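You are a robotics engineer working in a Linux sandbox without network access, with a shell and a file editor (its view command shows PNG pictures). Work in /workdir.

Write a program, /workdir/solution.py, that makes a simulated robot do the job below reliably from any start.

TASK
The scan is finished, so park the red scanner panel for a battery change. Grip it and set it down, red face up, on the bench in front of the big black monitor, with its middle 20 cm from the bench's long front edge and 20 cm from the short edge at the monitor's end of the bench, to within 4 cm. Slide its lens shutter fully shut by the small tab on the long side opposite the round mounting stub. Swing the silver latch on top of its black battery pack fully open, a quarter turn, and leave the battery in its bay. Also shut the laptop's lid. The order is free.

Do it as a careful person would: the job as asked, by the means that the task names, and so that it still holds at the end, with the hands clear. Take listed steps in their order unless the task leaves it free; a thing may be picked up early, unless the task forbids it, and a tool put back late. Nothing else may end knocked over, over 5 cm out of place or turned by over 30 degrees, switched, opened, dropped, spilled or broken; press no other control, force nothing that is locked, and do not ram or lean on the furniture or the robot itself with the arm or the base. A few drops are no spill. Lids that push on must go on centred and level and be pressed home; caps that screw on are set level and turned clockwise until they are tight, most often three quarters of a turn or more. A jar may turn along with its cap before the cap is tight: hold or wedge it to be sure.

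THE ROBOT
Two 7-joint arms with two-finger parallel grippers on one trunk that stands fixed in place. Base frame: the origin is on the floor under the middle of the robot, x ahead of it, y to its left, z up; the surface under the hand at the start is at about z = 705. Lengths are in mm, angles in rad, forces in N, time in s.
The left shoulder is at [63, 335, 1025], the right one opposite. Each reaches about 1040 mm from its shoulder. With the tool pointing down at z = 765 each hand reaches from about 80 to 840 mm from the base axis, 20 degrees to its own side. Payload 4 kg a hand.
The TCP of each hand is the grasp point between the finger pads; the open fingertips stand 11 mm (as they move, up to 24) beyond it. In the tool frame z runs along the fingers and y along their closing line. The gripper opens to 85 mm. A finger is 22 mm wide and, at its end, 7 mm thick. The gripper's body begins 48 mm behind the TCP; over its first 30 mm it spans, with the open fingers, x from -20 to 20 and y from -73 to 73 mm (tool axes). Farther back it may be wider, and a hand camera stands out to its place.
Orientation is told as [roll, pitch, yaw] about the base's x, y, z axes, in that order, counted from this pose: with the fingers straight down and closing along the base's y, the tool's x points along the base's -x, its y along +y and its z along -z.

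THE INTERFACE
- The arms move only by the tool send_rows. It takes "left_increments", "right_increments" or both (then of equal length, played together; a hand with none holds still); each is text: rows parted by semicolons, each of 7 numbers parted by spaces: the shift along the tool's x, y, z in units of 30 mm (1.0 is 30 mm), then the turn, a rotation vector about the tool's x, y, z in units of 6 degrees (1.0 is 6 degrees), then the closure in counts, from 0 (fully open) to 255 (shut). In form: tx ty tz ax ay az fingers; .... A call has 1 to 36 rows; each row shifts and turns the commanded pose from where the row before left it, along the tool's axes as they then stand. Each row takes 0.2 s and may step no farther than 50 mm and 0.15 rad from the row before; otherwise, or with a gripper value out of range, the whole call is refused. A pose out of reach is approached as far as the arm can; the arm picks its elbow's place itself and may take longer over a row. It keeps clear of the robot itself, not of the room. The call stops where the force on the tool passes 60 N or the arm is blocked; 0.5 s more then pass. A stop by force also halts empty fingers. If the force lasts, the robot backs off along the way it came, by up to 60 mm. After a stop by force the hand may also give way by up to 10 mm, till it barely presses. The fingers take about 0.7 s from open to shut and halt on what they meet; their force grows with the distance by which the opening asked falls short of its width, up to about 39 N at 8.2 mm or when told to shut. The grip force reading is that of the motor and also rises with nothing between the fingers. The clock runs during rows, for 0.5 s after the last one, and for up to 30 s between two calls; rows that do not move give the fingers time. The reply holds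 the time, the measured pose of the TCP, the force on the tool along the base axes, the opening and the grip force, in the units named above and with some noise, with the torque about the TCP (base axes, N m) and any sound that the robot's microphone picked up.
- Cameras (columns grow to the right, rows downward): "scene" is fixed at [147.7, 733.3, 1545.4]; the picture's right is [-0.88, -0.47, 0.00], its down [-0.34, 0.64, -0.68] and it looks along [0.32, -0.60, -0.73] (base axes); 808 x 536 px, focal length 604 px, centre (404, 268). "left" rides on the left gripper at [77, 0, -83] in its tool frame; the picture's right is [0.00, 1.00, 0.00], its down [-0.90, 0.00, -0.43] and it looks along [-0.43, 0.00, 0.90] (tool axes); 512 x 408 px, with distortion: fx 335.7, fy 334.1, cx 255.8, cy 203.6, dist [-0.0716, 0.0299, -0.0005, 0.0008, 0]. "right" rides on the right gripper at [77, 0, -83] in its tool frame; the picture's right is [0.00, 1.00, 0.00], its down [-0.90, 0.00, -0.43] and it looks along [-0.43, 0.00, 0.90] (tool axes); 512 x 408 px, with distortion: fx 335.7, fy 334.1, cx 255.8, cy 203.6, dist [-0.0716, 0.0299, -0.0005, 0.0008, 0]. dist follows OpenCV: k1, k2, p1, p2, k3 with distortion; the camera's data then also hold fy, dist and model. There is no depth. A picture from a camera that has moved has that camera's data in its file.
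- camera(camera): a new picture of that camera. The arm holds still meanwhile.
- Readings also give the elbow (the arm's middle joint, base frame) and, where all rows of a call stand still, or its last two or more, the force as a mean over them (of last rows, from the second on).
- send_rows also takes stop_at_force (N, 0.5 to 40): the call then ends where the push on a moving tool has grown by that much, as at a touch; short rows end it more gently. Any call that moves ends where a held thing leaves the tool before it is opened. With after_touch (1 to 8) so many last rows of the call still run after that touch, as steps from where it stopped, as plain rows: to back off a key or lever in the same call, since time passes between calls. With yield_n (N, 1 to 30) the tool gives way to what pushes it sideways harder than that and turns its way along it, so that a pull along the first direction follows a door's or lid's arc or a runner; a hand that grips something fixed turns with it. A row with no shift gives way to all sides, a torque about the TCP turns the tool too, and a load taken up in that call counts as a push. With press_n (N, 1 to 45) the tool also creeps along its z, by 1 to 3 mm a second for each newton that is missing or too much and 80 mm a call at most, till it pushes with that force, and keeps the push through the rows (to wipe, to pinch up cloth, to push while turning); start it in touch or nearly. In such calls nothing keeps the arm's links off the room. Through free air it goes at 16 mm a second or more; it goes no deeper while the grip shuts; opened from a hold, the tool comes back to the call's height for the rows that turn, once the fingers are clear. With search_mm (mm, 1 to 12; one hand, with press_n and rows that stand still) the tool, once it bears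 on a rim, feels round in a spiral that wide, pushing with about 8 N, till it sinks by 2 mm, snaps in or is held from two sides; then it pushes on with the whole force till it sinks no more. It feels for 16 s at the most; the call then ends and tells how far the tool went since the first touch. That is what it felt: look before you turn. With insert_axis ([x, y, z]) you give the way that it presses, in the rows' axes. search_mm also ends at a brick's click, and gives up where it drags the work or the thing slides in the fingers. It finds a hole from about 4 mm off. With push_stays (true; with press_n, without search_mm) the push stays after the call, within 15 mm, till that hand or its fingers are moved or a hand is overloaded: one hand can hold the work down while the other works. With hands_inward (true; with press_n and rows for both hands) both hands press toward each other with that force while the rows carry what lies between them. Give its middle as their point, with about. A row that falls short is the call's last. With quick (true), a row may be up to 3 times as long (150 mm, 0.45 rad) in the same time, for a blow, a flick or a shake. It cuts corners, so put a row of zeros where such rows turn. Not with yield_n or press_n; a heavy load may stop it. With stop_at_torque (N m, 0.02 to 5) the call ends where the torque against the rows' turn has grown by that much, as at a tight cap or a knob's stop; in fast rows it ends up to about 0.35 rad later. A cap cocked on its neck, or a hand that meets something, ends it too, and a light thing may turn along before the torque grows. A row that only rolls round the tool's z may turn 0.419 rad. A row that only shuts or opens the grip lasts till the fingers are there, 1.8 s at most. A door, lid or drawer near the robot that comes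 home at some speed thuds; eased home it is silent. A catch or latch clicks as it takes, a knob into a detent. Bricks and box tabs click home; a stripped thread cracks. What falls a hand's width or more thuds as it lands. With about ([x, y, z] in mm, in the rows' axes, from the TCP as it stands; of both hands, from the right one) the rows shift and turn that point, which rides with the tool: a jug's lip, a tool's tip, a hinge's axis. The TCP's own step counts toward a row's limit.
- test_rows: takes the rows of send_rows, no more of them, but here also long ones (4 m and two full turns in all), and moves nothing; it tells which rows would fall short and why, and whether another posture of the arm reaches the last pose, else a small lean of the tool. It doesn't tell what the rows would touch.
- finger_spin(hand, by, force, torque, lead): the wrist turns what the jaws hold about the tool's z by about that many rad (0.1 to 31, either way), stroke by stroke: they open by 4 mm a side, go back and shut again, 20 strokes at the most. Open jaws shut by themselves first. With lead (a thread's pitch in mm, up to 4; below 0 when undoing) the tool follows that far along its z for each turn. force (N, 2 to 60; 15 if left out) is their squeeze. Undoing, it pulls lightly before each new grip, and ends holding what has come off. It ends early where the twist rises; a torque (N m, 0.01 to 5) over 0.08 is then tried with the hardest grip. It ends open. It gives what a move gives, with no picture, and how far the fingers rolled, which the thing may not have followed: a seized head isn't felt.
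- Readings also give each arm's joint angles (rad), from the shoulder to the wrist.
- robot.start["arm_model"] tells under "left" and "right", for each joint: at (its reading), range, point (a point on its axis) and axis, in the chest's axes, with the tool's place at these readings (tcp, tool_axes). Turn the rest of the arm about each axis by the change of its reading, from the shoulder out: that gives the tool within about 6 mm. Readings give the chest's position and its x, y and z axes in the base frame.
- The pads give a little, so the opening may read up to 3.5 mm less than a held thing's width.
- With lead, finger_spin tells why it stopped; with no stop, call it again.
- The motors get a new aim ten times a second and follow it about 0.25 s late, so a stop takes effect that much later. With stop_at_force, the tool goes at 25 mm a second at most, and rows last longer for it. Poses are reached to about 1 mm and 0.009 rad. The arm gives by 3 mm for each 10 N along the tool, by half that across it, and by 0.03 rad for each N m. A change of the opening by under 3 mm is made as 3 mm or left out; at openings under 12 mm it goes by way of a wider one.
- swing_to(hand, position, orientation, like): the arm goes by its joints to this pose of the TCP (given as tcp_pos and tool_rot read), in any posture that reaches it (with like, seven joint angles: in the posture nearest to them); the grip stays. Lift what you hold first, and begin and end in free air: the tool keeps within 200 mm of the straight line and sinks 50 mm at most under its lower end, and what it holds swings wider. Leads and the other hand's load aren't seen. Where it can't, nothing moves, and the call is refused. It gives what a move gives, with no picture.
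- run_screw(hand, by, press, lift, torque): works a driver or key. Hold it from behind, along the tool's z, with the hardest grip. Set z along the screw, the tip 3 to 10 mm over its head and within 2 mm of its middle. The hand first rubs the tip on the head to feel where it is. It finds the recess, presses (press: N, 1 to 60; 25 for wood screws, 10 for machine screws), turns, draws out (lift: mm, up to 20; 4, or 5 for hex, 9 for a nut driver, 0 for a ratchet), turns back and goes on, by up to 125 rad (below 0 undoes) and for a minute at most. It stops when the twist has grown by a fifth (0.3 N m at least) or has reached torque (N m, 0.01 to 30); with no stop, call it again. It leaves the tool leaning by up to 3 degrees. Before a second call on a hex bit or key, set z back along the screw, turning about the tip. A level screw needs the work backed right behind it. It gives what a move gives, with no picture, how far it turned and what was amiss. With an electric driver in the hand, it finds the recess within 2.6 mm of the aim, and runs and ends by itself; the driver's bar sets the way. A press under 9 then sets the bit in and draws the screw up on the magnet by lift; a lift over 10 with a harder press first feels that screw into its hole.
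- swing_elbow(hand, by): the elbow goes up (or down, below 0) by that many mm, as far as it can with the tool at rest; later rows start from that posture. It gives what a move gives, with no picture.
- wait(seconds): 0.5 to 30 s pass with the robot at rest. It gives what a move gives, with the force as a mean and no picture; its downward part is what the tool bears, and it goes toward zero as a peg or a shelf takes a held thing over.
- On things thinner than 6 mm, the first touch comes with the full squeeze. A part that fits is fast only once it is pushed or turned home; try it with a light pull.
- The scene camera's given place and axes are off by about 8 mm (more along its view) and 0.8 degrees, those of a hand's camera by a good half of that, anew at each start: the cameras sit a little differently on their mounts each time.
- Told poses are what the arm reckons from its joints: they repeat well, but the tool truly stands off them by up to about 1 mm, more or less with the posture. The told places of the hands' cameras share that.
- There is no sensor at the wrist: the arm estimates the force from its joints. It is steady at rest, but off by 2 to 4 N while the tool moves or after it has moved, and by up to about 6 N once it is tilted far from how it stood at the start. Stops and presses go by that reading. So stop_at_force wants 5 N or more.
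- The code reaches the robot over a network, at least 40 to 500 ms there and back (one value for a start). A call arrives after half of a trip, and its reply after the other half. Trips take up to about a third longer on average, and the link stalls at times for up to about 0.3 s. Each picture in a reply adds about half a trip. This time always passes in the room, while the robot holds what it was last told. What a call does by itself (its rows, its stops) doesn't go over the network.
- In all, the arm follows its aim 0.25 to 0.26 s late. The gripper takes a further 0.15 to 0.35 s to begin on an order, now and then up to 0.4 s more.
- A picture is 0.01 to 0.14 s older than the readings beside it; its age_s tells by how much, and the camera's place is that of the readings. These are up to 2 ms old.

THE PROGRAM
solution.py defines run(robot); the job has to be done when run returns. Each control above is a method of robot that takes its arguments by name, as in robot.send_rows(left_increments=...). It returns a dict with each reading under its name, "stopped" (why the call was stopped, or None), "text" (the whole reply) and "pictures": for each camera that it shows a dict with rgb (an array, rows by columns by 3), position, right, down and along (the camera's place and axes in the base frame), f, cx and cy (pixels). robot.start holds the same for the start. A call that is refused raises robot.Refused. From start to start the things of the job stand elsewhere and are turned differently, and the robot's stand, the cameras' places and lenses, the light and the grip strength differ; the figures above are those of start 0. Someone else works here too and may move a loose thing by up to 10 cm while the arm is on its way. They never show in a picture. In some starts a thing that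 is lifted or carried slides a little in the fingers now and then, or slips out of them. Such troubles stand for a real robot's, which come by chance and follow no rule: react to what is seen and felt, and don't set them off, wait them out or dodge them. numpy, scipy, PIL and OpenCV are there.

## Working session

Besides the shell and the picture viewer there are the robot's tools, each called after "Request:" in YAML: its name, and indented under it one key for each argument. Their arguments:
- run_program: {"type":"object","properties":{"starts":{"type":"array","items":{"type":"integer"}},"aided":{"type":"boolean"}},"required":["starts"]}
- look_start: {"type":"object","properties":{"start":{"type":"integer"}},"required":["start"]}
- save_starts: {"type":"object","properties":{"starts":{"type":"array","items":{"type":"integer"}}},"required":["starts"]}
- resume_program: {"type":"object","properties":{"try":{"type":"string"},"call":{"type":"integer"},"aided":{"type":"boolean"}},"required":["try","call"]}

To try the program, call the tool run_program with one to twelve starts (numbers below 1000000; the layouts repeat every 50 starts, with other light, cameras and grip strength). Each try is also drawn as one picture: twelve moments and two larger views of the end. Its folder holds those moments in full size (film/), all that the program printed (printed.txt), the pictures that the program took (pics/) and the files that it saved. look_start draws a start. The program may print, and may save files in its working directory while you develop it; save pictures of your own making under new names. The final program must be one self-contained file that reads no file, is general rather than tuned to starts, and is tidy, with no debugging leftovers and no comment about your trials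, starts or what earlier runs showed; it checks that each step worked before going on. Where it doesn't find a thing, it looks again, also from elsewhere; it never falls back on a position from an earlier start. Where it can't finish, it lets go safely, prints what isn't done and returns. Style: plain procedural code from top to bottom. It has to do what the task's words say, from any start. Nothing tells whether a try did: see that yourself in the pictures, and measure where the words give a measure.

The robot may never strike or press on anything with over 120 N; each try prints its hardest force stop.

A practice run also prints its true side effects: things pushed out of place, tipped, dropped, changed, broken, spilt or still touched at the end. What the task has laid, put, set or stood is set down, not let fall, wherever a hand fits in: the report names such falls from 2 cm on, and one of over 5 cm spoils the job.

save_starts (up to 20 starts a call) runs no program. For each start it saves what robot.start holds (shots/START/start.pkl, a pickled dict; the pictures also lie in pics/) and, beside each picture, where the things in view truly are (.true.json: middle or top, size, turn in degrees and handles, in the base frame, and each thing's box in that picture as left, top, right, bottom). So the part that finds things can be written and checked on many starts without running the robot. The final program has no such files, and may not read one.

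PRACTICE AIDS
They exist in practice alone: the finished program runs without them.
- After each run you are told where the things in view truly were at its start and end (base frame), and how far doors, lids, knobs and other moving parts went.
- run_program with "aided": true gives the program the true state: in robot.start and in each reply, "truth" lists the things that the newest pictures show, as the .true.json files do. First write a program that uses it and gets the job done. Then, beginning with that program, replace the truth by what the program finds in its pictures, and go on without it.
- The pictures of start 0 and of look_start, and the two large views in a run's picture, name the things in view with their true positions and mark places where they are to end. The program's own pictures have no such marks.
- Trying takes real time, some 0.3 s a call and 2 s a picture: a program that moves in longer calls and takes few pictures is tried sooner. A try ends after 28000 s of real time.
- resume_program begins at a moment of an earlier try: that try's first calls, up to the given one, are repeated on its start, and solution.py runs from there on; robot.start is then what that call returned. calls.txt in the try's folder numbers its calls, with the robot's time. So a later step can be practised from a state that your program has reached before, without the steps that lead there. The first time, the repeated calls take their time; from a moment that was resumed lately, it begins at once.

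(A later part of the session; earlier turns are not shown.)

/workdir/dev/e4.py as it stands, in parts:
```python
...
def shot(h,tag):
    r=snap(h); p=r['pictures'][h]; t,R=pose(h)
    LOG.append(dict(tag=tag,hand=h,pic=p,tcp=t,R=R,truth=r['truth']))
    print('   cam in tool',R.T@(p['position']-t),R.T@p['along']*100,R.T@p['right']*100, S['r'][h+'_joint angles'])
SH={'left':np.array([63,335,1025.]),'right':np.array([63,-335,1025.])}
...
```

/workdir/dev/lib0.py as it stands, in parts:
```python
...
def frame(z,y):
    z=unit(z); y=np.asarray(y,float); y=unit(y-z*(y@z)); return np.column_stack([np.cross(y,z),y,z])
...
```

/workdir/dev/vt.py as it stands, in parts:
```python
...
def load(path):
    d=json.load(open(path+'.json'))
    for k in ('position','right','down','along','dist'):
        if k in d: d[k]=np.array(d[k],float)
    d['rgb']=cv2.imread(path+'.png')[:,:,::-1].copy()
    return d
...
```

View /tmp/a.png

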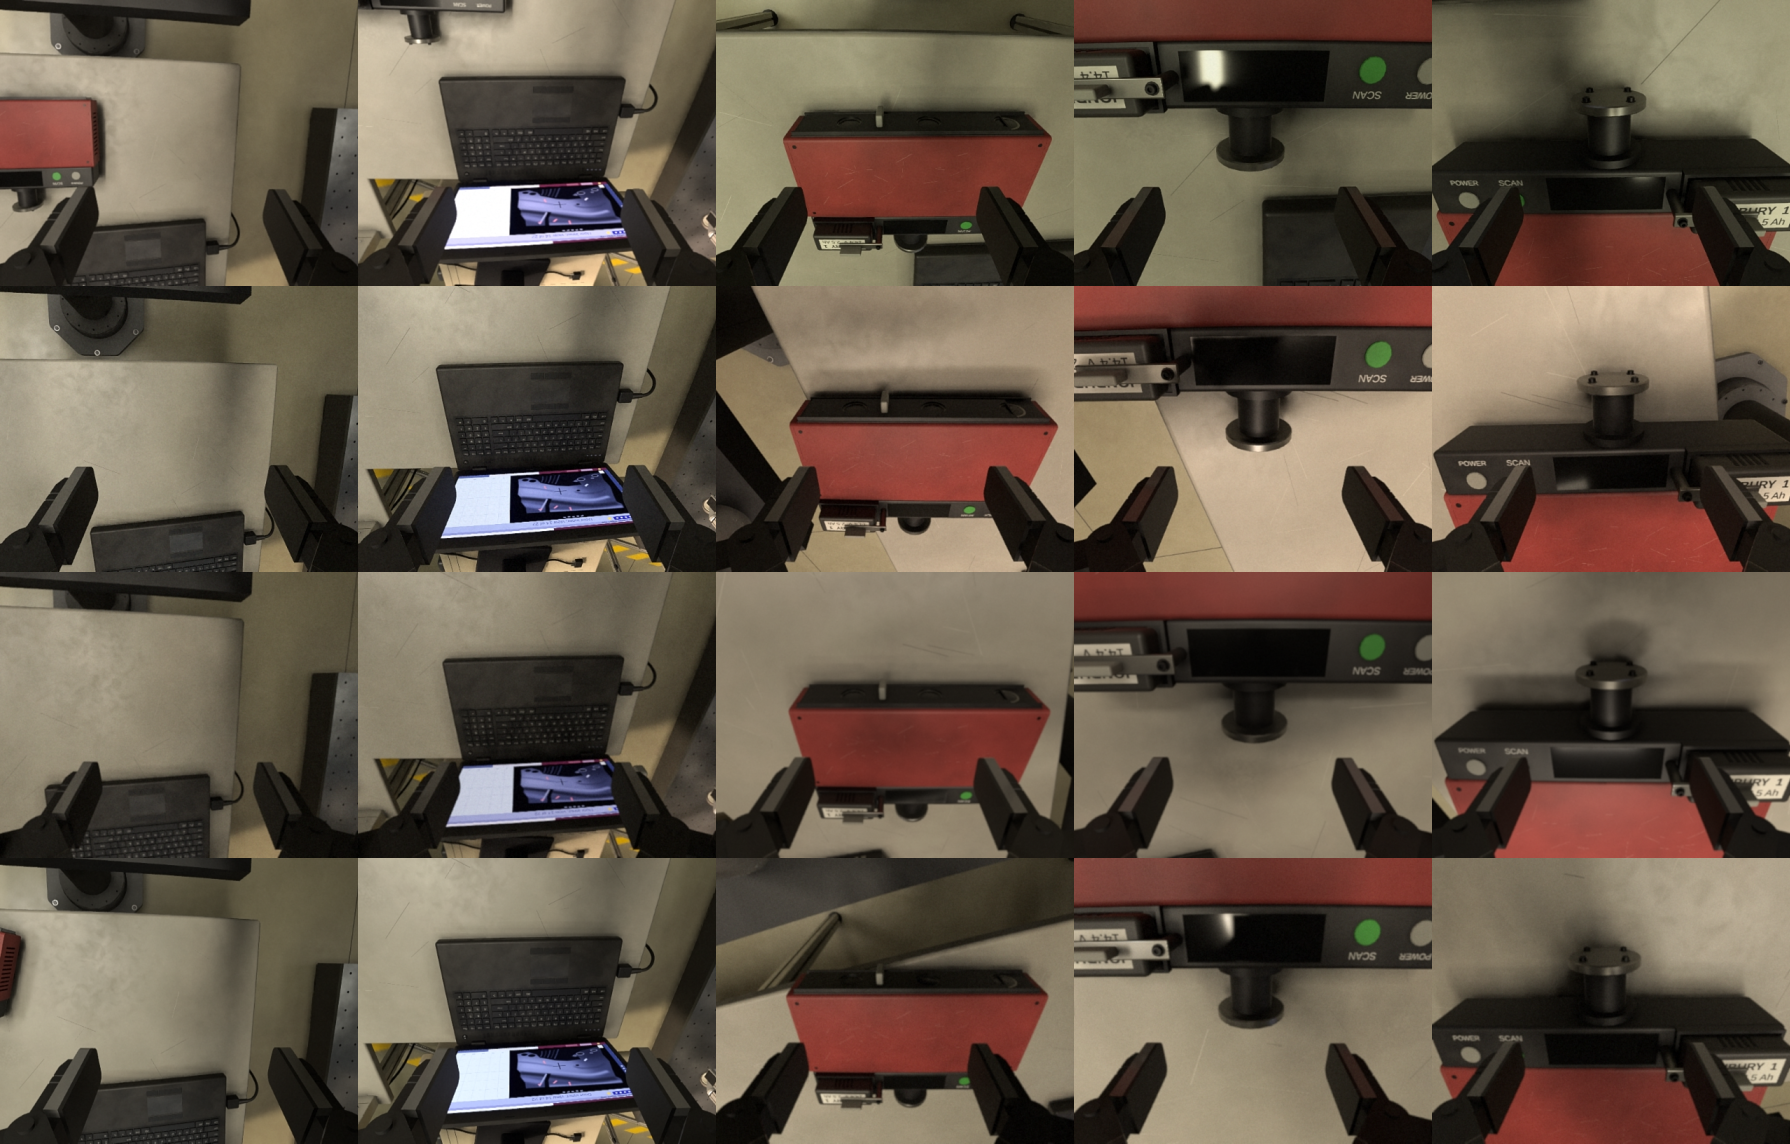

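```bash
cd /workdir/dev && cat > p0_head.py <<'EOF'
"""Shut the laptop, park the scanner panel, shut its lens shutter and open its battery latch.

Lengths are in mm and angles in rad. A pose is (position, axes) in the base frame.
A place is (x, y, yaw) of a thing on the bench.
"""
import cv2
import numpy as np
from scipy.ndimage import gaussian_filter1d
from scipy.optimize import least_squares
from scipy.spatial.transform import Rotation

DEG = np.pi / 180
UP = np.array([0.0, 0.0, 1.0])
BENCH_Z = 705.0
EDGE_DISTANCE = 200.0

# The robot.
TOOL_DOWN = np.diag([-1.0, 1.0, -1.0])
SIDE = {"left": 1, "right": -1}
SHOULDER = {"left": np.array([60.0, 330.0, 1025.0]), "right": np.array([60.0, -330.0, 1025.0])}
UPPER_ARM, FOREARM, WRIST_TO_TCP = 421.0, 314.0, 310.0
SHUT_TIP = 24.0
CAMERA_PLACE = np.array([77.0, 0.0, -83.0])
CAMERA_AXES = np.array([[0.0, -0.9026, -0.4305], [1.0, 0.0, 0.0], [0.0, -0.4305, 0.9026]])

# The panel in its own frame: origin on the bench under its middle, x from the stub to the
# shutter, y from the keys to the battery.
RED_BACK, RED_FRONT, RED_END, RED_TOP = -21.0, 119.5, 159.0, 70.0
GREEN_KEY = np.array([-40.5, -82.0, 71.0])
NECK = np.array([-93.5, 0.0, 35.0])
NECK_WIDTH = 38.0
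TAB_OPEN_Y, TAB_SHUT_Y = 45.0, 11.0
LATCH_PIVOT = np.array([-44.0, 52.0, 0.0])


class Trouble(Exception):
    """A step that did not work."""


# ---------------------------------------------------------------- geometry

def unit(vector):
    vector = np.asarray(vector, float)
    return vector / np.linalg.norm(vector, axis=-1, keepdims=True)


def turn(axis, angle):
    return Rotation.from_euler(axis, angle).as_matrix()


def wrap(angle):
    return (angle + np.pi) % (2 * np.pi) - np.pi


def to_base(place, points):
    return np.asarray(points, float) @ turn("z", place[2]).T + [place[0], place[1], BENCH_Z]


def to_local(place, points):
    return (np.asarray(points, float) - [place[0], place[1], BENCH_Z]) @ turn("z", place[2])

EOF
cat > p1_vision.py <<'EOF'

# ---------------------------------------------------------------- pictures

def make_view(picture, mount=None):
    """A picture with its camera; mount corrects a hand camera's told place and axes."""
    view = {
        "rgb": np.asarray(picture["rgb"], np.float32),
        "eye": np.array(picture["position"], float),
        "axes": np.column_stack([picture["right"], picture["down"], picture["along"]]),
        "matrix": np.array([[picture["f"], 0, picture["cx"]],
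                            [0, picture.get("fy", picture["f"]), picture["cy"]], [0, 0, 1.0]]),
        "dist": np.array(picture.get("dist", np.zeros(5)), float),
    }
    free = np.zeros(view["rgb"].shape[:2], np.uint8)
    free[2:-2, 2:-2] = 1
    if mount is not None:
        in_tool = remounted(dict(view, eye=CAMERA_PLACE, axes=CAMERA_AXES), mount)
        for side in (-1, 1):
            finger = [(x, side * y, z) for x in (-14, 14)
                      for y, z in ((39, 14), (55, 14), (39, -45), (62, -15), (80, -45))]
            outline = cv2.convexHull(project(in_tool, finger).astype(np.int32))
            cv2.fillConvexPoly(free, outline, 0)
        view = remounted(view, mount)
    view["free"] = free.astype(np.float32)
    return view


def remounted(view, mount):
    return dict(view, eye=view["eye"] + view["axes"] @ mount[:3],
                axes=view["axes"] @ Rotation.from_rotvec(mount[3:]).as_matrix())


def project(view, points):
    local = (np.asarray(points, float) - view["eye"]) @ view["axes"]
    flat = np.clip(local[..., :2] / np.maximum(local[..., 2:], 1.0), -3, 3)
    x, y = flat[..., 0], flat[..., 1]
    k1, k2, p1, p2, k3 = view["dist"]
    r2 = x * x + y * y
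    scale = 1 + r2 * (k1 + r2 * (k2 + r2 * k3))
    bent = np.stack([x * scale + 2 * p1 * x * y + p2 * (r2 + 2 * x * x),
                     y * scale + p1 * (r2 + 2 * y * y) + 2 * p2 * x * y], -1)
    return bent * np.diag(view["matrix"])[:2] + view["matrix"][:2, 2]


def sample(image, pixels):
    grid = np.asarray(pixels, np.float32)
    grid = grid.reshape(-1, grid.shape[-2], 2)
    values = cv2.remap(image, grid[..., 0], grid[..., 1], cv2.INTER_LINEAR)
    return values.reshape(np.shape(pixels)[:-1] + image.shape[2:])


def look_up(view, image, points):
    """The image's values at points of the room, and which of these are in sight."""
    pixels = project(view, points)
    return sample(image, pixels), sample(view["free"], pixels) > 0.99


def level_grid(xs, ys, z):
    return np.stack(np.broadcast_arrays(np.asarray(xs)[:, None], np.asarray(ys)[None, :], z), -1)


def edge_samples(edges, spacing):
    """Points, directions and outward directions along edges given as (start, end, outward)."""
    rows = []
    for start, end, outward in edges:
        start, end = np.array(start, float), np.array(end, float)
        count = int(np.linalg.norm(end - start) / spacing) + 1
        rows += [(point, unit(end - start), outward) for point in np.linspace(start, end, count)]
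    return np.array(rows, float).transpose(1, 0, 2)


def edge_normals(view, points, along, outward):
    pixels = project(view, points)
    tangent = unit(project(view, points + along) - pixels)
    normal = tangent[..., ::-1] * [1, -1]
    sign = np.sign(np.sum(normal * (project(view, points + outward) - pixels), -1, keepdims=True))
    return pixels, normal * sign


def edge_hits(image, free, pixels, normals, reach):
    """Where the image falls most steeply along each normal, and by how much (0 if hidden)."""
    steps = np.arange(-reach - 3, reach + 3.1, 0.5)
    spots = pixels[:, None] + steps[:, None] * normals[:, None]
    profile = gaussian_filter1d(sample(image, spots), 1.5, axis=1)
    fall = profile[:, :-8] - profile[:, 8:]
    steps = steps[4:-4]
    peak = fall.max(1)
    near = np.abs(steps - steps[fall.argmax(1)][:, None]) <= 3
    weight = np.maximum(fall - 0.5 * peak[:, None], 0) * near + 1e-9
    offset = weight @ steps / weight.sum(1)
    return pixels + offset[:, None] * normals, peak * (sample(free, spots).min(1) > 0.99)


def fit_mount(picture, brightness):
    """A hand camera's error on its mount, from the outline of the open fingers, or None."""
    view = dict(make_view(picture), eye=CAMERA_PLACE, axes=CAMERA_AXES)
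    edges = []
    for side in (-1, 1):
        inner, outer, tip = 42.5 * side, 49.5 * side, 11.0
        edges += [((11, inner + side, tip), (11, outer - side, tip), (0, 0, 1)),
                  ((11, outer, tip - 2), (11, outer, tip - 6), (0, side, 0)),
                  ((8, inner, tip), (-8, inner, tip), (0, -side, 0)),
                  ((-11, inner, tip - 5), (-11, inner, tip - 30), (0, -side, 0))]
    points, along, outward = edge_samples(edges, 1.0)
    dark = -cv2.GaussianBlur(brightness / np.percentile(brightness, 70), (0, 0), 1.0)

    span = np.arange(-12.0, 12.1)
    shifts = np.stack(np.meshgrid(span, span, 1.5 * span), -1).reshape(-1, 1, 3)
    normals = edge_normals(view, points, along, outward)[1]
    pixels = project(view, points - shifts @ CAMERA_AXES.T)
    contrast = sample(dark, pixels - 3 * normals) - sample(dark, pixels + 3 * normals)
    mount = np.append(shifts[np.minimum(contrast, 0.4).mean(1).argmax(), 0], np.zeros(3))

    spread = np.array([4, 4, 6, 0.3 * DEG, 0.3 * DEG, 0.3 * DEG])
    for reach in (5, 3):
        pixels, normals = edge_normals(remounted(view, mount), points, along, outward)
        hits, fall = edge_hits(dark, view["free"], pixels, normals, reach)
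        clear = fall > 0.12

        def misfit(scaled):
            moved = project(remounted(view, scaled * spread), points)
            return np.append(np.sum((moved - hits) * normals, 1)[clear] / 2, scaled)

        fit = least_squares(misfit, mount / spread, loss="soft_l1")
        mount = fit.x * spread
    good = np.zeros(len(points), bool)
    good[clear] = np.abs(fit.fun[:-6]) < 0.75
    return mount if good.reshape(2, -1).mean(1).min() > 0.7 else None


# ---------------------------------------------------------------- finding the panel

def colour_maps(view):
    red, green, blue = cv2.GaussianBlur(view["rgb"], (0, 0), 1.0).transpose(2, 0, 1)
    is_red = (red - np.maximum(green, blue) > 0.2 * (red + green) + 4) & (blue > 0.55 * green)
    is_green = green - np.maximum(red, blue) > 0.08 * (red + green) + 5
    return is_red.astype(np.float32), is_green.astype(np.float32)


def rough_panel(view):
    """The place that best explains the red area and the dark strip beside it, or None."""
    cell = 4.0
    xs, ys = np.arange(-80, 1000, cell), np.arange(-1000, 800, cell)
    grid = level_grid(xs, ys, BENCH_Z + RED_TOP)
    red, seen = look_up(view, colour_maps(view)[0], grid)
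    count, labels, stats, _ = cv2.connectedComponentsWithStats(((red > 0.5) & seen).astype(np.uint8))
    if count < 2 or stats[1:, cv2.CC_STAT_AREA].max() * cell ** 2 < 8000:
        return None
    spots = grid[labels == 1 + stats[1:, cv2.CC_STAT_AREA].argmax()]
    box_yaw = cv2.minAreaRect(spots[:, :2].astype(np.float32))[2] * DEG

    model = level_grid(np.arange(-62, 150, 6.0), np.arange(-189, 190, 6.0), RED_TOP).reshape(-1, 3)
    on_face = (model[:, 0] > RED_BACK) & (model[:, 0] < RED_FRONT) & (np.abs(model[:, 1]) < RED_END)
    on_strip = (model[:, 0] < RED_BACK - 4) & (np.abs(model[:, 1]) < 150)
    on_key = np.linalg.norm(model - GREEN_KEY, axis=1) < 14
    brightness = view["rgb"].mean(2)
    is_dark = brightness < 0.6 * np.median(view["rgb"][..., 0][colour_maps(view)[0] > 0])
    layers = np.dstack([*colour_maps(view), is_dark]).astype(np.float32)
    best, best_score = None, 0.0
    for yaw in box_yaw + np.arange(4) * np.pi / 2:
        local = spots @ turn("z", yaw)
        low, high = np.percentile(local, [0.3, 99.7], axis=0)
        for x in (low[0] - RED_BACK, high[0] - RED_FRONT):
            for y in (low[1] + RED_END, high[1] - RED_END):
                place = np.array([*(turn("z", yaw) @ [x, y, 0])[:2], yaw])
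                values, seen = look_up(view, layers, to_base(place, model))
                red, green, dark = (values * seen[:, None]).T
                score = (np.sum((2 * red - seen)[on_face]) - red[~on_face].sum()
                         + np.sum((2 * dark - seen)[on_strip]) + 40 * green[on_key].sum())
                if score > best_score:
                    best, best_score = place, score
    return best


def fit_panel(view, place):
    """The exact place from the red face's edges and the green key, or None if they don't fit."""
    red = view["rgb"][..., 0] - view["rgb"][..., 1]
    green = colour_maps(view)[1]
    eye = to_local(place, view["eye"])
    back_end = 150 if eye[0] > RED_BACK else 35
    edges = [((RED_BACK, -150, RED_TOP), (RED_BACK, back_end, RED_TOP), (-1, 0, 0))]
    front_z = RED_TOP if eye[0] < RED_FRONT + 30 else RED_TOP - 5
    edges.append(((RED_FRONT, -140, front_z), (RED_FRONT, 140, front_z), (1, 0, 0)))
    for side in (-1, 1):
        if side * eye[1] < RED_END:
            edges.append(((RED_BACK + 8, side * RED_END, RED_TOP),
                          (RED_FRONT - 8, side * RED_END, RED_TOP), (0, side, 0)))
    points, along, outward = edge_samples(edges, 4.0)
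    is_end = outward[:, 1] != 0
    pixel = np.linalg.norm(eye - [50, 0, RED_TOP]) / view["matrix"][0, 0]
    ring = GREEN_KEY + level_grid(np.arange(-24, 24.1), np.arange(-24, 24.1), 0).reshape(-1, 3)

    def lying(state, local):
        tipped = Rotation.from_rotvec([state[3] * DEG, state[4] * DEG, 0]).apply(local)
        return to_base(state, tipped) + 2 * state[5] * UP

    state = np.append(place, np.zeros(3))
    for reach in (16, 7, 3):
        axes = turn("z", state[2])
        pixels, normals = edge_normals(view, lying(state, points), along @ axes.T, outward @ axes.T)
        hits, fall = edge_hits(red, view["free"], pixels, normals, max(3, round(reach / pixel)))
        clear = fall > max(10, 0.4 * np.percentile(fall, 90))
        on_key, seen = look_up(view, green, lying(state, ring))
        on_key = (on_key > 0.5) & seen
        has_key = 200 < on_key.sum() < 380
        key = project(view, lying(state, ring[on_key].mean(0))) if has_key else np.zeros(2)
        if clear.sum() < 25:
            return None

        def misfit(state):
            across = np.sum((project(view, lying(state, points)) - hits) * normals, 1)[clear]
            off_key = (project(view, lying(state, GREEN_KEY)) - key) * has_key
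            return np.concatenate([across * pixel / 1.5, off_key * pixel, 2 * state[3:]])

        fit = least_squares(misfit, state, loss="soft_l1", x_scale=[1, 1, 0.01, 1, 1, 1])
        state = fit.x
    good = np.abs(fit.fun[:-5]) < 1.0
    face = to_base(state, level_grid(np.arange(-10, 111, 10), np.arange(-150, 151, 10), RED_TOP))
    on_face, seen = look_up(view, colour_maps(view)[0], face)
    if good.sum() < 25 or good.mean() < 0.75 or not seen.any() or on_face[seen].mean() < 0.8:
        return None
    if not has_key and np.sum(good & is_end[clear]) < 8:
        return None
    return np.array([state[0], state[1], wrap(state[2])])

EOF
cat > ev.py <<'EOF'
import pickle,sys,time,glob
src=open('p0_head.py').read()+open('p1_vision.py').read()
exec(src)
np.set_printoptions(precision=2, suppress=True, linewidth=170)
def true_place(things):
    T={t['name']:t for t in things}
    P=T['red scanner panel']; yaw=P['yaw']*DEG
    if 'battery pack' in T and 'scanner power key' in T:
        d=np.array(T['battery pack']['centre'])-T['scanner power key']['centre']; y2=np.arctan2(d[1],d[0])-np.arctan2(227,-3.7)
        yaw+=np.clip(wrap(y2-yaw),-.5*DEG,.5*DEG)*0.8
    return np.array([*P['centre'][:2],yaw])
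def err(pl,tp):
    if pl is None: return None
    return np.array([*to_local(tp,[pl[0],pl[1],0])[:2],wrap(pl[2]-tp[2])/DEG])
EOF
cat > t1.py <<'EOF'
exec(open('ev.py').read())
for s in (17,7,5,13):
    L=pickle.load(open(f'../runs/006_start{s}/log.pkl','rb'))
    tp=true_place([t for l in L for t in l['truth']])
    Rr=[l for l in L if l['hand']=='right']
    for n in (1,2,4,8):
        t=time.time(); m=fit_mount(Rr[0]['pic'],np.mean([l['pic']['rgb'].max(2) for l in Rr[:n]],0).astype(np.float32))
        print(s,n,None if m is None else (m[:3],m[3:]/DEG),'%.2f'%(time.time()-t))
    for l in Rr:
        out=[]
        for mm in (np.zeros(6),m):
            v=make_view(l['pic'],mm); t=time.time()
            r=rough_panel(v); f=fit_panel(v,r if r is not None else tp)
            out+=[err(r,tp),err(f,tp)]
        print('  ',l['tag'].ljust(6),'raw',out[1],'rough',out[2],'fit',out[3],'%.2f'%(time.time()-t))
EOF
python3 t1.py
```

```text
17 1 None 1.55
17 2 (array([2.11, 0.44, 4.39]), array([ 0.26, -0.02,  0.3 ])) 0.41
17 4 (array([1.72, 0.49, 4.48]), array([0.48, 0.06, 0.05])) 0.31
17 8 (array([1.71, 0.52, 4.5 ]), array([0.5 , 0.06, 0.05])) 0.32
   start  raw [1.78 3.89 0.01] rough [ 5.66  3.28 -0.43] fit [ 4.34  1.59 -0.06] 0.09
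   over   raw [-0.05 -1.68 -0.06] rough [-3.17  2.92 -0.04] fit [-3.27  0.59 -0.12] 0.09
   over2  raw [-1.37  3.62 -0.04] rough [ 1.49  1.96 -0.  ] fit [ 1.58  1.43 -0.1 ] 0.09
   tab    raw [3.4  3.26 0.02] rough [ 7.45 -2.05 -1.4 ] fit [ 3.26  1.27 -0.05] 0.09
   hov-1  raw [ 0.67  3.57 -0.12] rough [ 0.07 -1.82 -0.49] fit [ 0.64  1.38 -0.14] 0.09
   low-1  raw [ 0.95  1.28 -0.07] rough None fit [ 0.06  1.17 -0.08] 0.06
   hov1   raw [-3.73 -1.43 -0.05] rough [-3.95  4.46 -0.04] fit [-5.09  0.85 -0.1 ] 0.09
   low1   raw None rough [-4.2  55.09 -0.25] fit None 0.08
7 1 None 1.32
7 2 (array([-2.99,  2.55,  0.74]), array([ 0.24, -0.1 ,  0.14])) 0.34
7 4 (array([-3.28,  3.06,  0.78]), array([ 0.54, -0.  ,  0.13])) 0.31
7 8 (array([-3.29,  3.06,  0.79]), array([ 0.54, -0.01,  0.12])) 0.32
   start  raw [ 4.48 -2.06  0.11] rough [-1.3   1.12 -0.44] fit [ 0.74 -0.47 -0.  ] 0.10
   over   raw [-0.68  2.75  0.13] rough [-2.4   1.04 -0.11] fit [-1.56 -0.54  0.03] 0.12
   over2  raw [ 0.28 -4.69  0.18] rough [ 0.81 -1.04  0.1 ] fit [ 1.04 -1.28  0.07] 0.10
   tab    raw [ 3.95 -4.66  0.06] rough [ 7.16 -0.61 -1.66] fit [ 3.67 -1.22 -0.04] 0.10
   hov-1  raw [-0.36 -4.17  0.12] rough [-7.53 -2.68 -0.63] fit [-0.88 -1.19  0.01] 0.10
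   low-1  raw [ 0.5  -2.11  0.24] rough None fit [-1.07  0.9   0.13] 0.06
   hov1   raw [-2.55  2.99  0.32] rough [-1.02 -7.67  0.61] fit [-2.97 -0.26  0.21] 0.10
   low1   raw None rough [ -7.45 -48.59  -1.2 ] fit None 0.05
5 1 None 1.47
5 2 (array([ 0.68, -0.41, -3.26]), array([ 0.48, -0.07, -0.18])) 0.36
5 4 (array([ 0.68, -0.43, -3.23]), array([ 0.47, -0.06, -0.17])) 0.30
5 8 (array([ 0.66, -0.43, -3.22]), array([ 0.46, -0.07, -0.18])) 0.37
   start  raw [-1.18 -0.82 -0.2 ] rough [-0.15 -6.99  0.15] fit [ 0.61 -6.72 -0.06] 0.09
   over   raw [ 0.45 -0.08 -0.26] rough [-2.87 -2.28 -0.01] fit [-3.24 -0.01 -0.07] 0.09
   over2  raw [ 0.61 -1.61 -0.27] rough [ 4.17  0.27 -0.08] fit [ 4.49 -1.85 -0.1 ] 0.09
   tab    raw [ 0.07 -1.37 -0.13] rough [12.05 -3.12 -1.59] fit [ 4.76 -1.89  0.05] 0.10
   hov-1  raw [-1.62 -1.82 -0.19] rough [ 1.81 -3.22 -0.14] fit [ 2.41 -1.59 -0.05] 0.11
   low-1  raw [-1.51  0.55 -0.05] rough None fit [ 1.46 -0.84  0.08] 0.06
   hov1   raw [-0.11 -0.04 -0.29] rough [-3.75  5.56 -0.25] fit [-4.58  0.19 -0.11] 0.09
   low1   raw None rough [-4.93 57.12  0.59] fit None 0.08
13 1 None 1.72
13 2 (array([ 3.96, -0.4 , -3.11]), array([ 0.36, -0.06, -0.26])) 0.38
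13 4 (array([ 3.91, -0.11, -3.15]), array([ 0.49, -0.03, -0.23])) 0.32
13 8 (array([ 3.9 , -0.07, -3.16]), array([ 0.51, -0.02, -0.24])) 0.32
   start  raw [-2.22 -0.13 -0.42] rough [ 4.02 -4.16 -0.14] fit [ 4.37 -1.55 -0.19] 0.10
   over   raw [ 2.25 -4.39 -0.48] rough [-0.89 -3.36 -0.26] fit [-1.32 -0.77 -0.25] 0.10
   over2  raw [-0.69  1.35 -0.46] rough [ 3.02 -5.16  0.07] fit [ 3.24 -2.5  -0.26] 0.10
   tab    raw [-0.19  2.36 -0.36] rough [ 101.3     1.38 -179.44] fit [104.54  -2.08 179.68] 0.10
   hov-1  raw [-2.02  1.21 -0.46] rough [ 1.14 -4.14 -0.38] fit [ 1.83 -1.89 -0.25] 0.09
   low-1  raw [-1.25  3.55 -0.37] rough None fit [ 1.46 -1.1  -0.16] 0.07
   hov1   raw [ 0.97 -4.61 -0.4 ] rough [-3.26  4.03 -0.14] fit [-3.22 -0.96 -0.14] 0.09
   low1   raw None rough [-3.65 51.08 -0.02] fit None 0.08
```

```bash
cd /workdir; ls; ls dev runs | head -80; cat dev/p0_head.py; cat dev/p1_vision.py
```

```text
dev
pics
runs
shots
solution.py
start0
dev:
e1.py
e2.py
e3.py
e4.py
ev.py
f1.py
lib0.py
p0_head.py
p1_vision.py
t1.py
vt.py

runs:
003_start4
004_start4
005_start4
006_start13
006_start17
006_start5
006_start7
"""Shut the laptop, park the scanner panel, shut its lens shutter and open its battery latch.

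Lengths are in mm and angles in rad. A pose is (position, axes) in the base frame.
A place is (x, y, yaw) of a thing on the bench.
"""
import cv2
import numpy as np
from scipy.ndimage import gaussian_filter1d
from scipy.optimize import least_squares
from scipy.spatial.transform import Rotation

DEG = np.pi / 180
UP = np.array([0.0, 0.0, 1.0])
BENCH_Z = 705.0
EDGE_DISTANCE = 200.0

# The robot.
TOOL_DOWN = np.diag([-1.0, 1.0, -1.0])
SIDE = {"left": 1, "right": -1}
SHOULDER = {"left": np.array([60.0, 330.0, 1025.0]), "right": np.array([60.0, -330.0, 1025.0])}
UPPER_ARM, FOREARM, WRIST_TO_TCP = 421.0, 314.0, 310.0
SHUT_TIP = 24.0
CAMERA_PLACE = np.array([77.0, 0.0, -83.0])
CAMERA_AXES = np.array([[0.0, -0.9026, -0.4305], [1.0, 0.0, 0.0], [0.0, -0.4305, 0.9026]])

# The panel in its own frame: origin on the bench under its middle, x from the stub to the
# shutter, y from the keys to the battery.
RED_BACK, RED_FRONT, RED_END, RED_TOP = -21.0, 119.5, 159.0, 70.0
GREEN_KEY = np.array([-40.5, -82.0, 71.0])
NECK = np.array([-93.5, 0.0, 35.0])
NECK_WIDTH = 38.0
TAB_OPEN_Y, TAB_SHUT_Y = 45.0, 11.0
LATCH_PIVOT = np.array([-44.0, 52.0, 0.0])


class Trouble(Exception):
    """A step that did not work."""


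# ---------------------------------------------------------------- geometry

def unit(vector):
    vector = np.asarray(vector, float)
    return vector / np.linalg.norm(vector, axis=-1, keepdims=True)


def turn(axis, angle):
    return Rotation.from_euler(axis, angle).as_matrix()


def wrap(angle):
    return (angle + np.pi) % (2 * np.pi) - np.pi


def to_base(place, points):
    return np.asarray(points, float) @ turn("z", place[2]).T + [place[0], place[1], BENCH_Z]


def to_local(place, points):
    return (np.asarray(points, float) - [place[0], place[1], BENCH_Z]) @ turn("z", place[2])


# ---------------------------------------------------------------- pictures

def make_view(picture, mount=None):
    """A picture with its camera; mount corrects a hand camera's told place and axes."""
    view = {
        "rgb": np.asarray(picture["rgb"], np.float32),
        "eye": np.array(picture["position"], float),
        "axes": np.column_stack([picture["right"], picture["down"], picture["along"]]),
        "matrix": np.array([[picture["f"], 0, picture["cx"]],
                            [0, picture.get("fy", picture["f"]), picture["cy"]], [0, 0, 1.0]]),
        "dist": np.array(picture.get("dist", np.zeros(5)), float),
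    }
    free = np.zeros(view["rgb"].shape[:2], np.uint8)
    free[2:-2, 2:-2] = 1
    if mount is not None:
        in_tool = remounted(dict(view, eye=CAMERA_PLACE, axes=CAMERA_AXES), mount)
        for side in (-1, 1):
            finger = [(x, side * y, z) for x in (-14, 14)
                      for y, z in ((39, 14), (55, 14), (39, -45), (62, -15), (80, -45))]
            outline = cv2.convexHull(project(in_tool, finger).astype(np.int32))
            cv2.fillConvexPoly(free, outline, 0)
        view = remounted(view, mount)
    view["free"] = free.astype(np.float32)
    return view


def remounted(view, mount):
    return dict(view, eye=view["eye"] + view["axes"] @ mount[:3],
                axes=view["axes"] @ Rotation.from_rotvec(mount[3:]).as_matrix())


def project(view, points):
    local = (np.asarray(points, float) - view["eye"]) @ view["axes"]
    flat = np.clip(local[..., :2] / np.maximum(local[..., 2:], 1.0), -3, 3)
    x, y = flat[..., 0], flat[..., 1]
    k1, k2, p1, p2, k3 = view["dist"]
    r2 = x * x + y * y
    scale = 1 + r2 * (k1 + r2 * (k2 + r2 * k3))
    bent = np.stack([x * scale + 2 * p1 * x * y + p2 * (r2 + 2 * x * x),
                     y * scale + p1 * (r2 + 2 * y * y) + 2 * p2 * x * y], -1)
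    return bent * np.diag(view["matrix"])[:2] + view["matrix"][:2, 2]


def sample(image, pixels):
    grid = np.asarray(pixels, np.float32)
    grid = grid.reshape(-1, grid.shape[-2], 2)
    values = cv2.remap(image, grid[..., 0], grid[..., 1], cv2.INTER_LINEAR)
    return values.reshape(np.shape(pixels)[:-1] + image.shape[2:])


def look_up(view, image, points):
    """The image's values at points of the room, and which of these are in sight."""
    pixels = project(view, points)
    return sample(image, pixels), sample(view["free"], pixels) > 0.99


def level_grid(xs, ys, z):
    return np.stack(np.broadcast_arrays(np.asarray(xs)[:, None], np.asarray(ys)[None, :], z), -1)


def edge_samples(edges, spacing):
    """Points, directions and outward directions along edges given as (start, end, outward)."""
    rows = []
    for start, end, outward in edges:
        start, end = np.array(start, float), np.array(end, float)
        count = int(np.linalg.norm(end - start) / spacing) + 1
        rows += [(point, unit(end - start), outward) for point in np.linspace(start, end, count)]
    return np.array(rows, float).transpose(1, 0, 2)


def edge_normals(view, points, along, outward):
    pixels = project(view, points)
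    tangent = unit(project(view, points + along) - pixels)
    normal = tangent[..., ::-1] * [1, -1]
    sign = np.sign(np.sum(normal * (project(view, points + outward) - pixels), -1, keepdims=True))
    return pixels, normal * sign


def edge_hits(image, free, pixels, normals, reach):
    """Where the image falls most steeply along each normal, and by how much (0 if hidden)."""
    steps = np.arange(-reach - 3, reach + 3.1, 0.5)
    spots = pixels[:, None] + steps[:, None] * normals[:, None]
    profile = gaussian_filter1d(sample(image, spots), 1.5, axis=1)
    fall = profile[:, :-8] - profile[:, 8:]
    steps = steps[4:-4]
    peak = fall.max(1)
    near = np.abs(steps - steps[fall.argmax(1)][:, None]) <= 3
    weight = np.maximum(fall - 0.5 * peak[:, None], 0) * near + 1e-9
    offset = weight @ steps / weight.sum(1)
    return pixels + offset[:, None] * normals, peak * (sample(free, spots).min(1) > 0.99)


def fit_mount(picture, brightness):
    """A hand camera's error on its mount, from the outline of the open fingers, or None."""
    view = dict(make_view(picture), eye=CAMERA_PLACE, axes=CAMERA_AXES)
    edges = []
    for side in (-1, 1):
        inner, outer, tip = 42.5 * side, 49.5 * side, 11.0
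        edges += [((11, inner + side, tip), (11, outer - side, tip), (0, 0, 1)),
                  ((11, outer, tip - 2), (11, outer, tip - 6), (0, side, 0)),
                  ((8, inner, tip), (-8, inner, tip), (0, -side, 0)),
                  ((-11, inner, tip - 5), (-11, inner, tip - 30), (0, -side, 0))]
    points, along, outward = edge_samples(edges, 1.0)
    dark = -cv2.GaussianBlur(brightness / np.percentile(brightness, 70), (0, 0), 1.0)

    span = np.arange(-12.0, 12.1)
    shifts = np.stack(np.meshgrid(span, span, 1.5 * span), -1).reshape(-1, 1, 3)
    normals = edge_normals(view, points, along, outward)[1]
    pixels = project(view, points - shifts @ CAMERA_AXES.T)
    contrast = sample(dark, pixels - 3 * normals) - sample(dark, pixels + 3 * normals)
    mount = np.append(shifts[np.minimum(contrast, 0.4).mean(1).argmax(), 0], np.zeros(3))

    spread = np.array([4, 4, 6, 0.3 * DEG, 0.3 * DEG, 0.3 * DEG])
    for reach in (5, 3):
        pixels, normals = edge_normals(remounted(view, mount), points, along, outward)
        hits, fall = edge_hits(dark, view["free"], pixels, normals, reach)
        clear = fall > 0.12

        def misfit(scaled):
            moved = project(remounted(view, scaled * spread), points)
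            return np.append(np.sum((moved - hits) * normals, 1)[clear] / 2, scaled)

        fit = least_squares(misfit, mount / spread, loss="soft_l1")
        mount = fit.x * spread
    good = np.zeros(len(points), bool)
    good[clear] = np.abs(fit.fun[:-6]) < 0.75
    return mount if good.reshape(2, -1).mean(1).min() > 0.7 else None


# ---------------------------------------------------------------- finding the panel

def colour_maps(view):
    red, green, blue = cv2.GaussianBlur(view["rgb"], (0, 0), 1.0).transpose(2, 0, 1)
    is_red = (red - np.maximum(green, blue) > 0.2 * (red + green) + 4) & (blue > 0.55 * green)
    is_green = green - np.maximum(red, blue) > 0.08 * (red + green) + 5
    return is_red.astype(np.float32), is_green.astype(np.float32)


def rough_panel(view):
    """The place that best explains the red area and the dark strip beside it, or None."""
    cell = 4.0
    xs, ys = np.arange(-80, 1000, cell), np.arange(-1000, 800, cell)
    grid = level_grid(xs, ys, BENCH_Z + RED_TOP)
    red, seen = look_up(view, colour_maps(view)[0], grid)
    count, labels, stats, _ = cv2.connectedComponentsWithStats(((red > 0.5) & seen).astype(np.uint8))
    if count < 2 or stats[1:, cv2.CC_STAT_AREA].max() * cell ** 2 < 8000:
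        return None
    spots = grid[labels == 1 + stats[1:, cv2.CC_STAT_AREA].argmax()]
    box_yaw = cv2.minAreaRect(spots[:, :2].astype(np.float32))[2] * DEG

    model = level_grid(np.arange(-62, 150, 6.0), np.arange(-189, 190, 6.0), RED_TOP).reshape(-1, 3)
    on_face = (model[:, 0] > RED_BACK) & (model[:, 0] < RED_FRONT) & (np.abs(model[:, 1]) < RED_END)
    on_strip = (model[:, 0] < RED_BACK - 4) & (np.abs(model[:, 1]) < 150)
    on_key = np.linalg.norm(model - GREEN_KEY, axis=1) < 14
    brightness = view["rgb"].mean(2)
    is_dark = brightness < 0.6 * np.median(view["rgb"][..., 0][colour_maps(view)[0] > 0])
    layers = np.dstack([*colour_maps(view), is_dark]).astype(np.float32)
    best, best_score = None, 0.0
    for yaw in box_yaw + np.arange(4) * np.pi / 2:
        local = spots @ turn("z", yaw)
        low, high = np.percentile(local, [0.3, 99.7], axis=0)
        for x in (low[0] - RED_BACK, high[0] - RED_FRONT):
            for y in (low[1] + RED_END, high[1] - RED_END):
                place = np.array([*(turn("z", yaw) @ [x, y, 0])[:2], yaw])
                values, seen = look_up(view, layers, to_base(place, model))
                red, green, dark = (values * seen[:, None]).T
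                score = (np.sum((2 * red - seen)[on_face]) - red[~on_face].sum()
                         + np.sum((2 * dark - seen)[on_strip]) + 40 * green[on_key].sum())
                if score > best_score:
                    best, best_score = place, score
    return best


def fit_panel(view, place):
    """The exact place from the red face's edges and the green key, or None if they don't fit."""
    red = view["rgb"][..., 0] - view["rgb"][..., 1]
    green = colour_maps(view)[1]
    eye = to_local(place, view["eye"])
    back_end = 150 if eye[0] > RED_BACK else 35
    edges = [((RED_BACK, -150, RED_TOP), (RED_BACK, back_end, RED_TOP), (-1, 0, 0))]
    front_z = RED_TOP if eye[0] < RED_FRONT + 30 else RED_TOP - 5
    edges.append(((RED_FRONT, -140, front_z), (RED_FRONT, 140, front_z), (1, 0, 0)))
    for side in (-1, 1):
        if side * eye[1] < RED_END:
            edges.append(((RED_BACK + 8, side * RED_END, RED_TOP),
                          (RED_FRONT - 8, side * RED_END, RED_TOP), (0, side, 0)))
    points, along, outward = edge_samples(edges, 4.0)
    is_end = outward[:, 1] != 0
    pixel = np.linalg.norm(eye - [50, 0, RED_TOP]) / view["matrix"][0, 0]
    ring = GREEN_KEY + level_grid(np.arange(-24, 24.1), np.arange(-24, 24.1), 0).reshape(-1, 3)

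    def lying(state, local):
        tipped = Rotation.from_rotvec([state[3] * DEG, state[4] * DEG, 0]).apply(local)
        return to_base(state, tipped) + 2 * state[5] * UP

    state = np.append(place, np.zeros(3))
    for reach in (16, 7, 3):
        axes = turn("z", state[2])
        pixels, normals = edge_normals(view, lying(state, points), along @ axes.T, outward @ axes.T)
        hits, fall = edge_hits(red, view["free"], pixels, normals, max(3, round(reach / pixel)))
        clear = fall > max(10, 0.4 * np.percentile(fall, 90))
        on_key, seen = look_up(view, green, lying(state, ring))
        on_key = (on_key > 0.5) & seen
        has_key = 200 < on_key.sum() < 380
        key = project(view, lying(state, ring[on_key].mean(0))) if has_key else np.zeros(2)
        if clear.sum() < 25:
            return None

        def misfit(state):
            across = np.sum((project(view, lying(state, points)) - hits) * normals, 1)[clear]
            off_key = (project(view, lying(state, GREEN_KEY)) - key) * has_key
            return np.concatenate([across * pixel / 1.5, off_key * pixel, 2 * state[3:]])

        fit = least_squares(misfit, state, loss="soft_l1", x_scale=[1, 1, 0.01, 1, 1, 1])
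        state = fit.x
    good = np.abs(fit.fun[:-5]) < 1.0
    face = to_base(state, level_grid(np.arange(-10, 111, 10), np.arange(-150, 151, 10), RED_TOP))
    on_face, seen = look_up(view, colour_maps(view)[0], face)
    if good.sum() < 25 or good.mean() < 0.75 or not seen.any() or on_face[seen].mean() < 0.8:
        return None
    if not has_key and np.sum(good & is_end[clear]) < 8:
        return None
    return np.array([state[0], state[1], wrap(state[2])])
```

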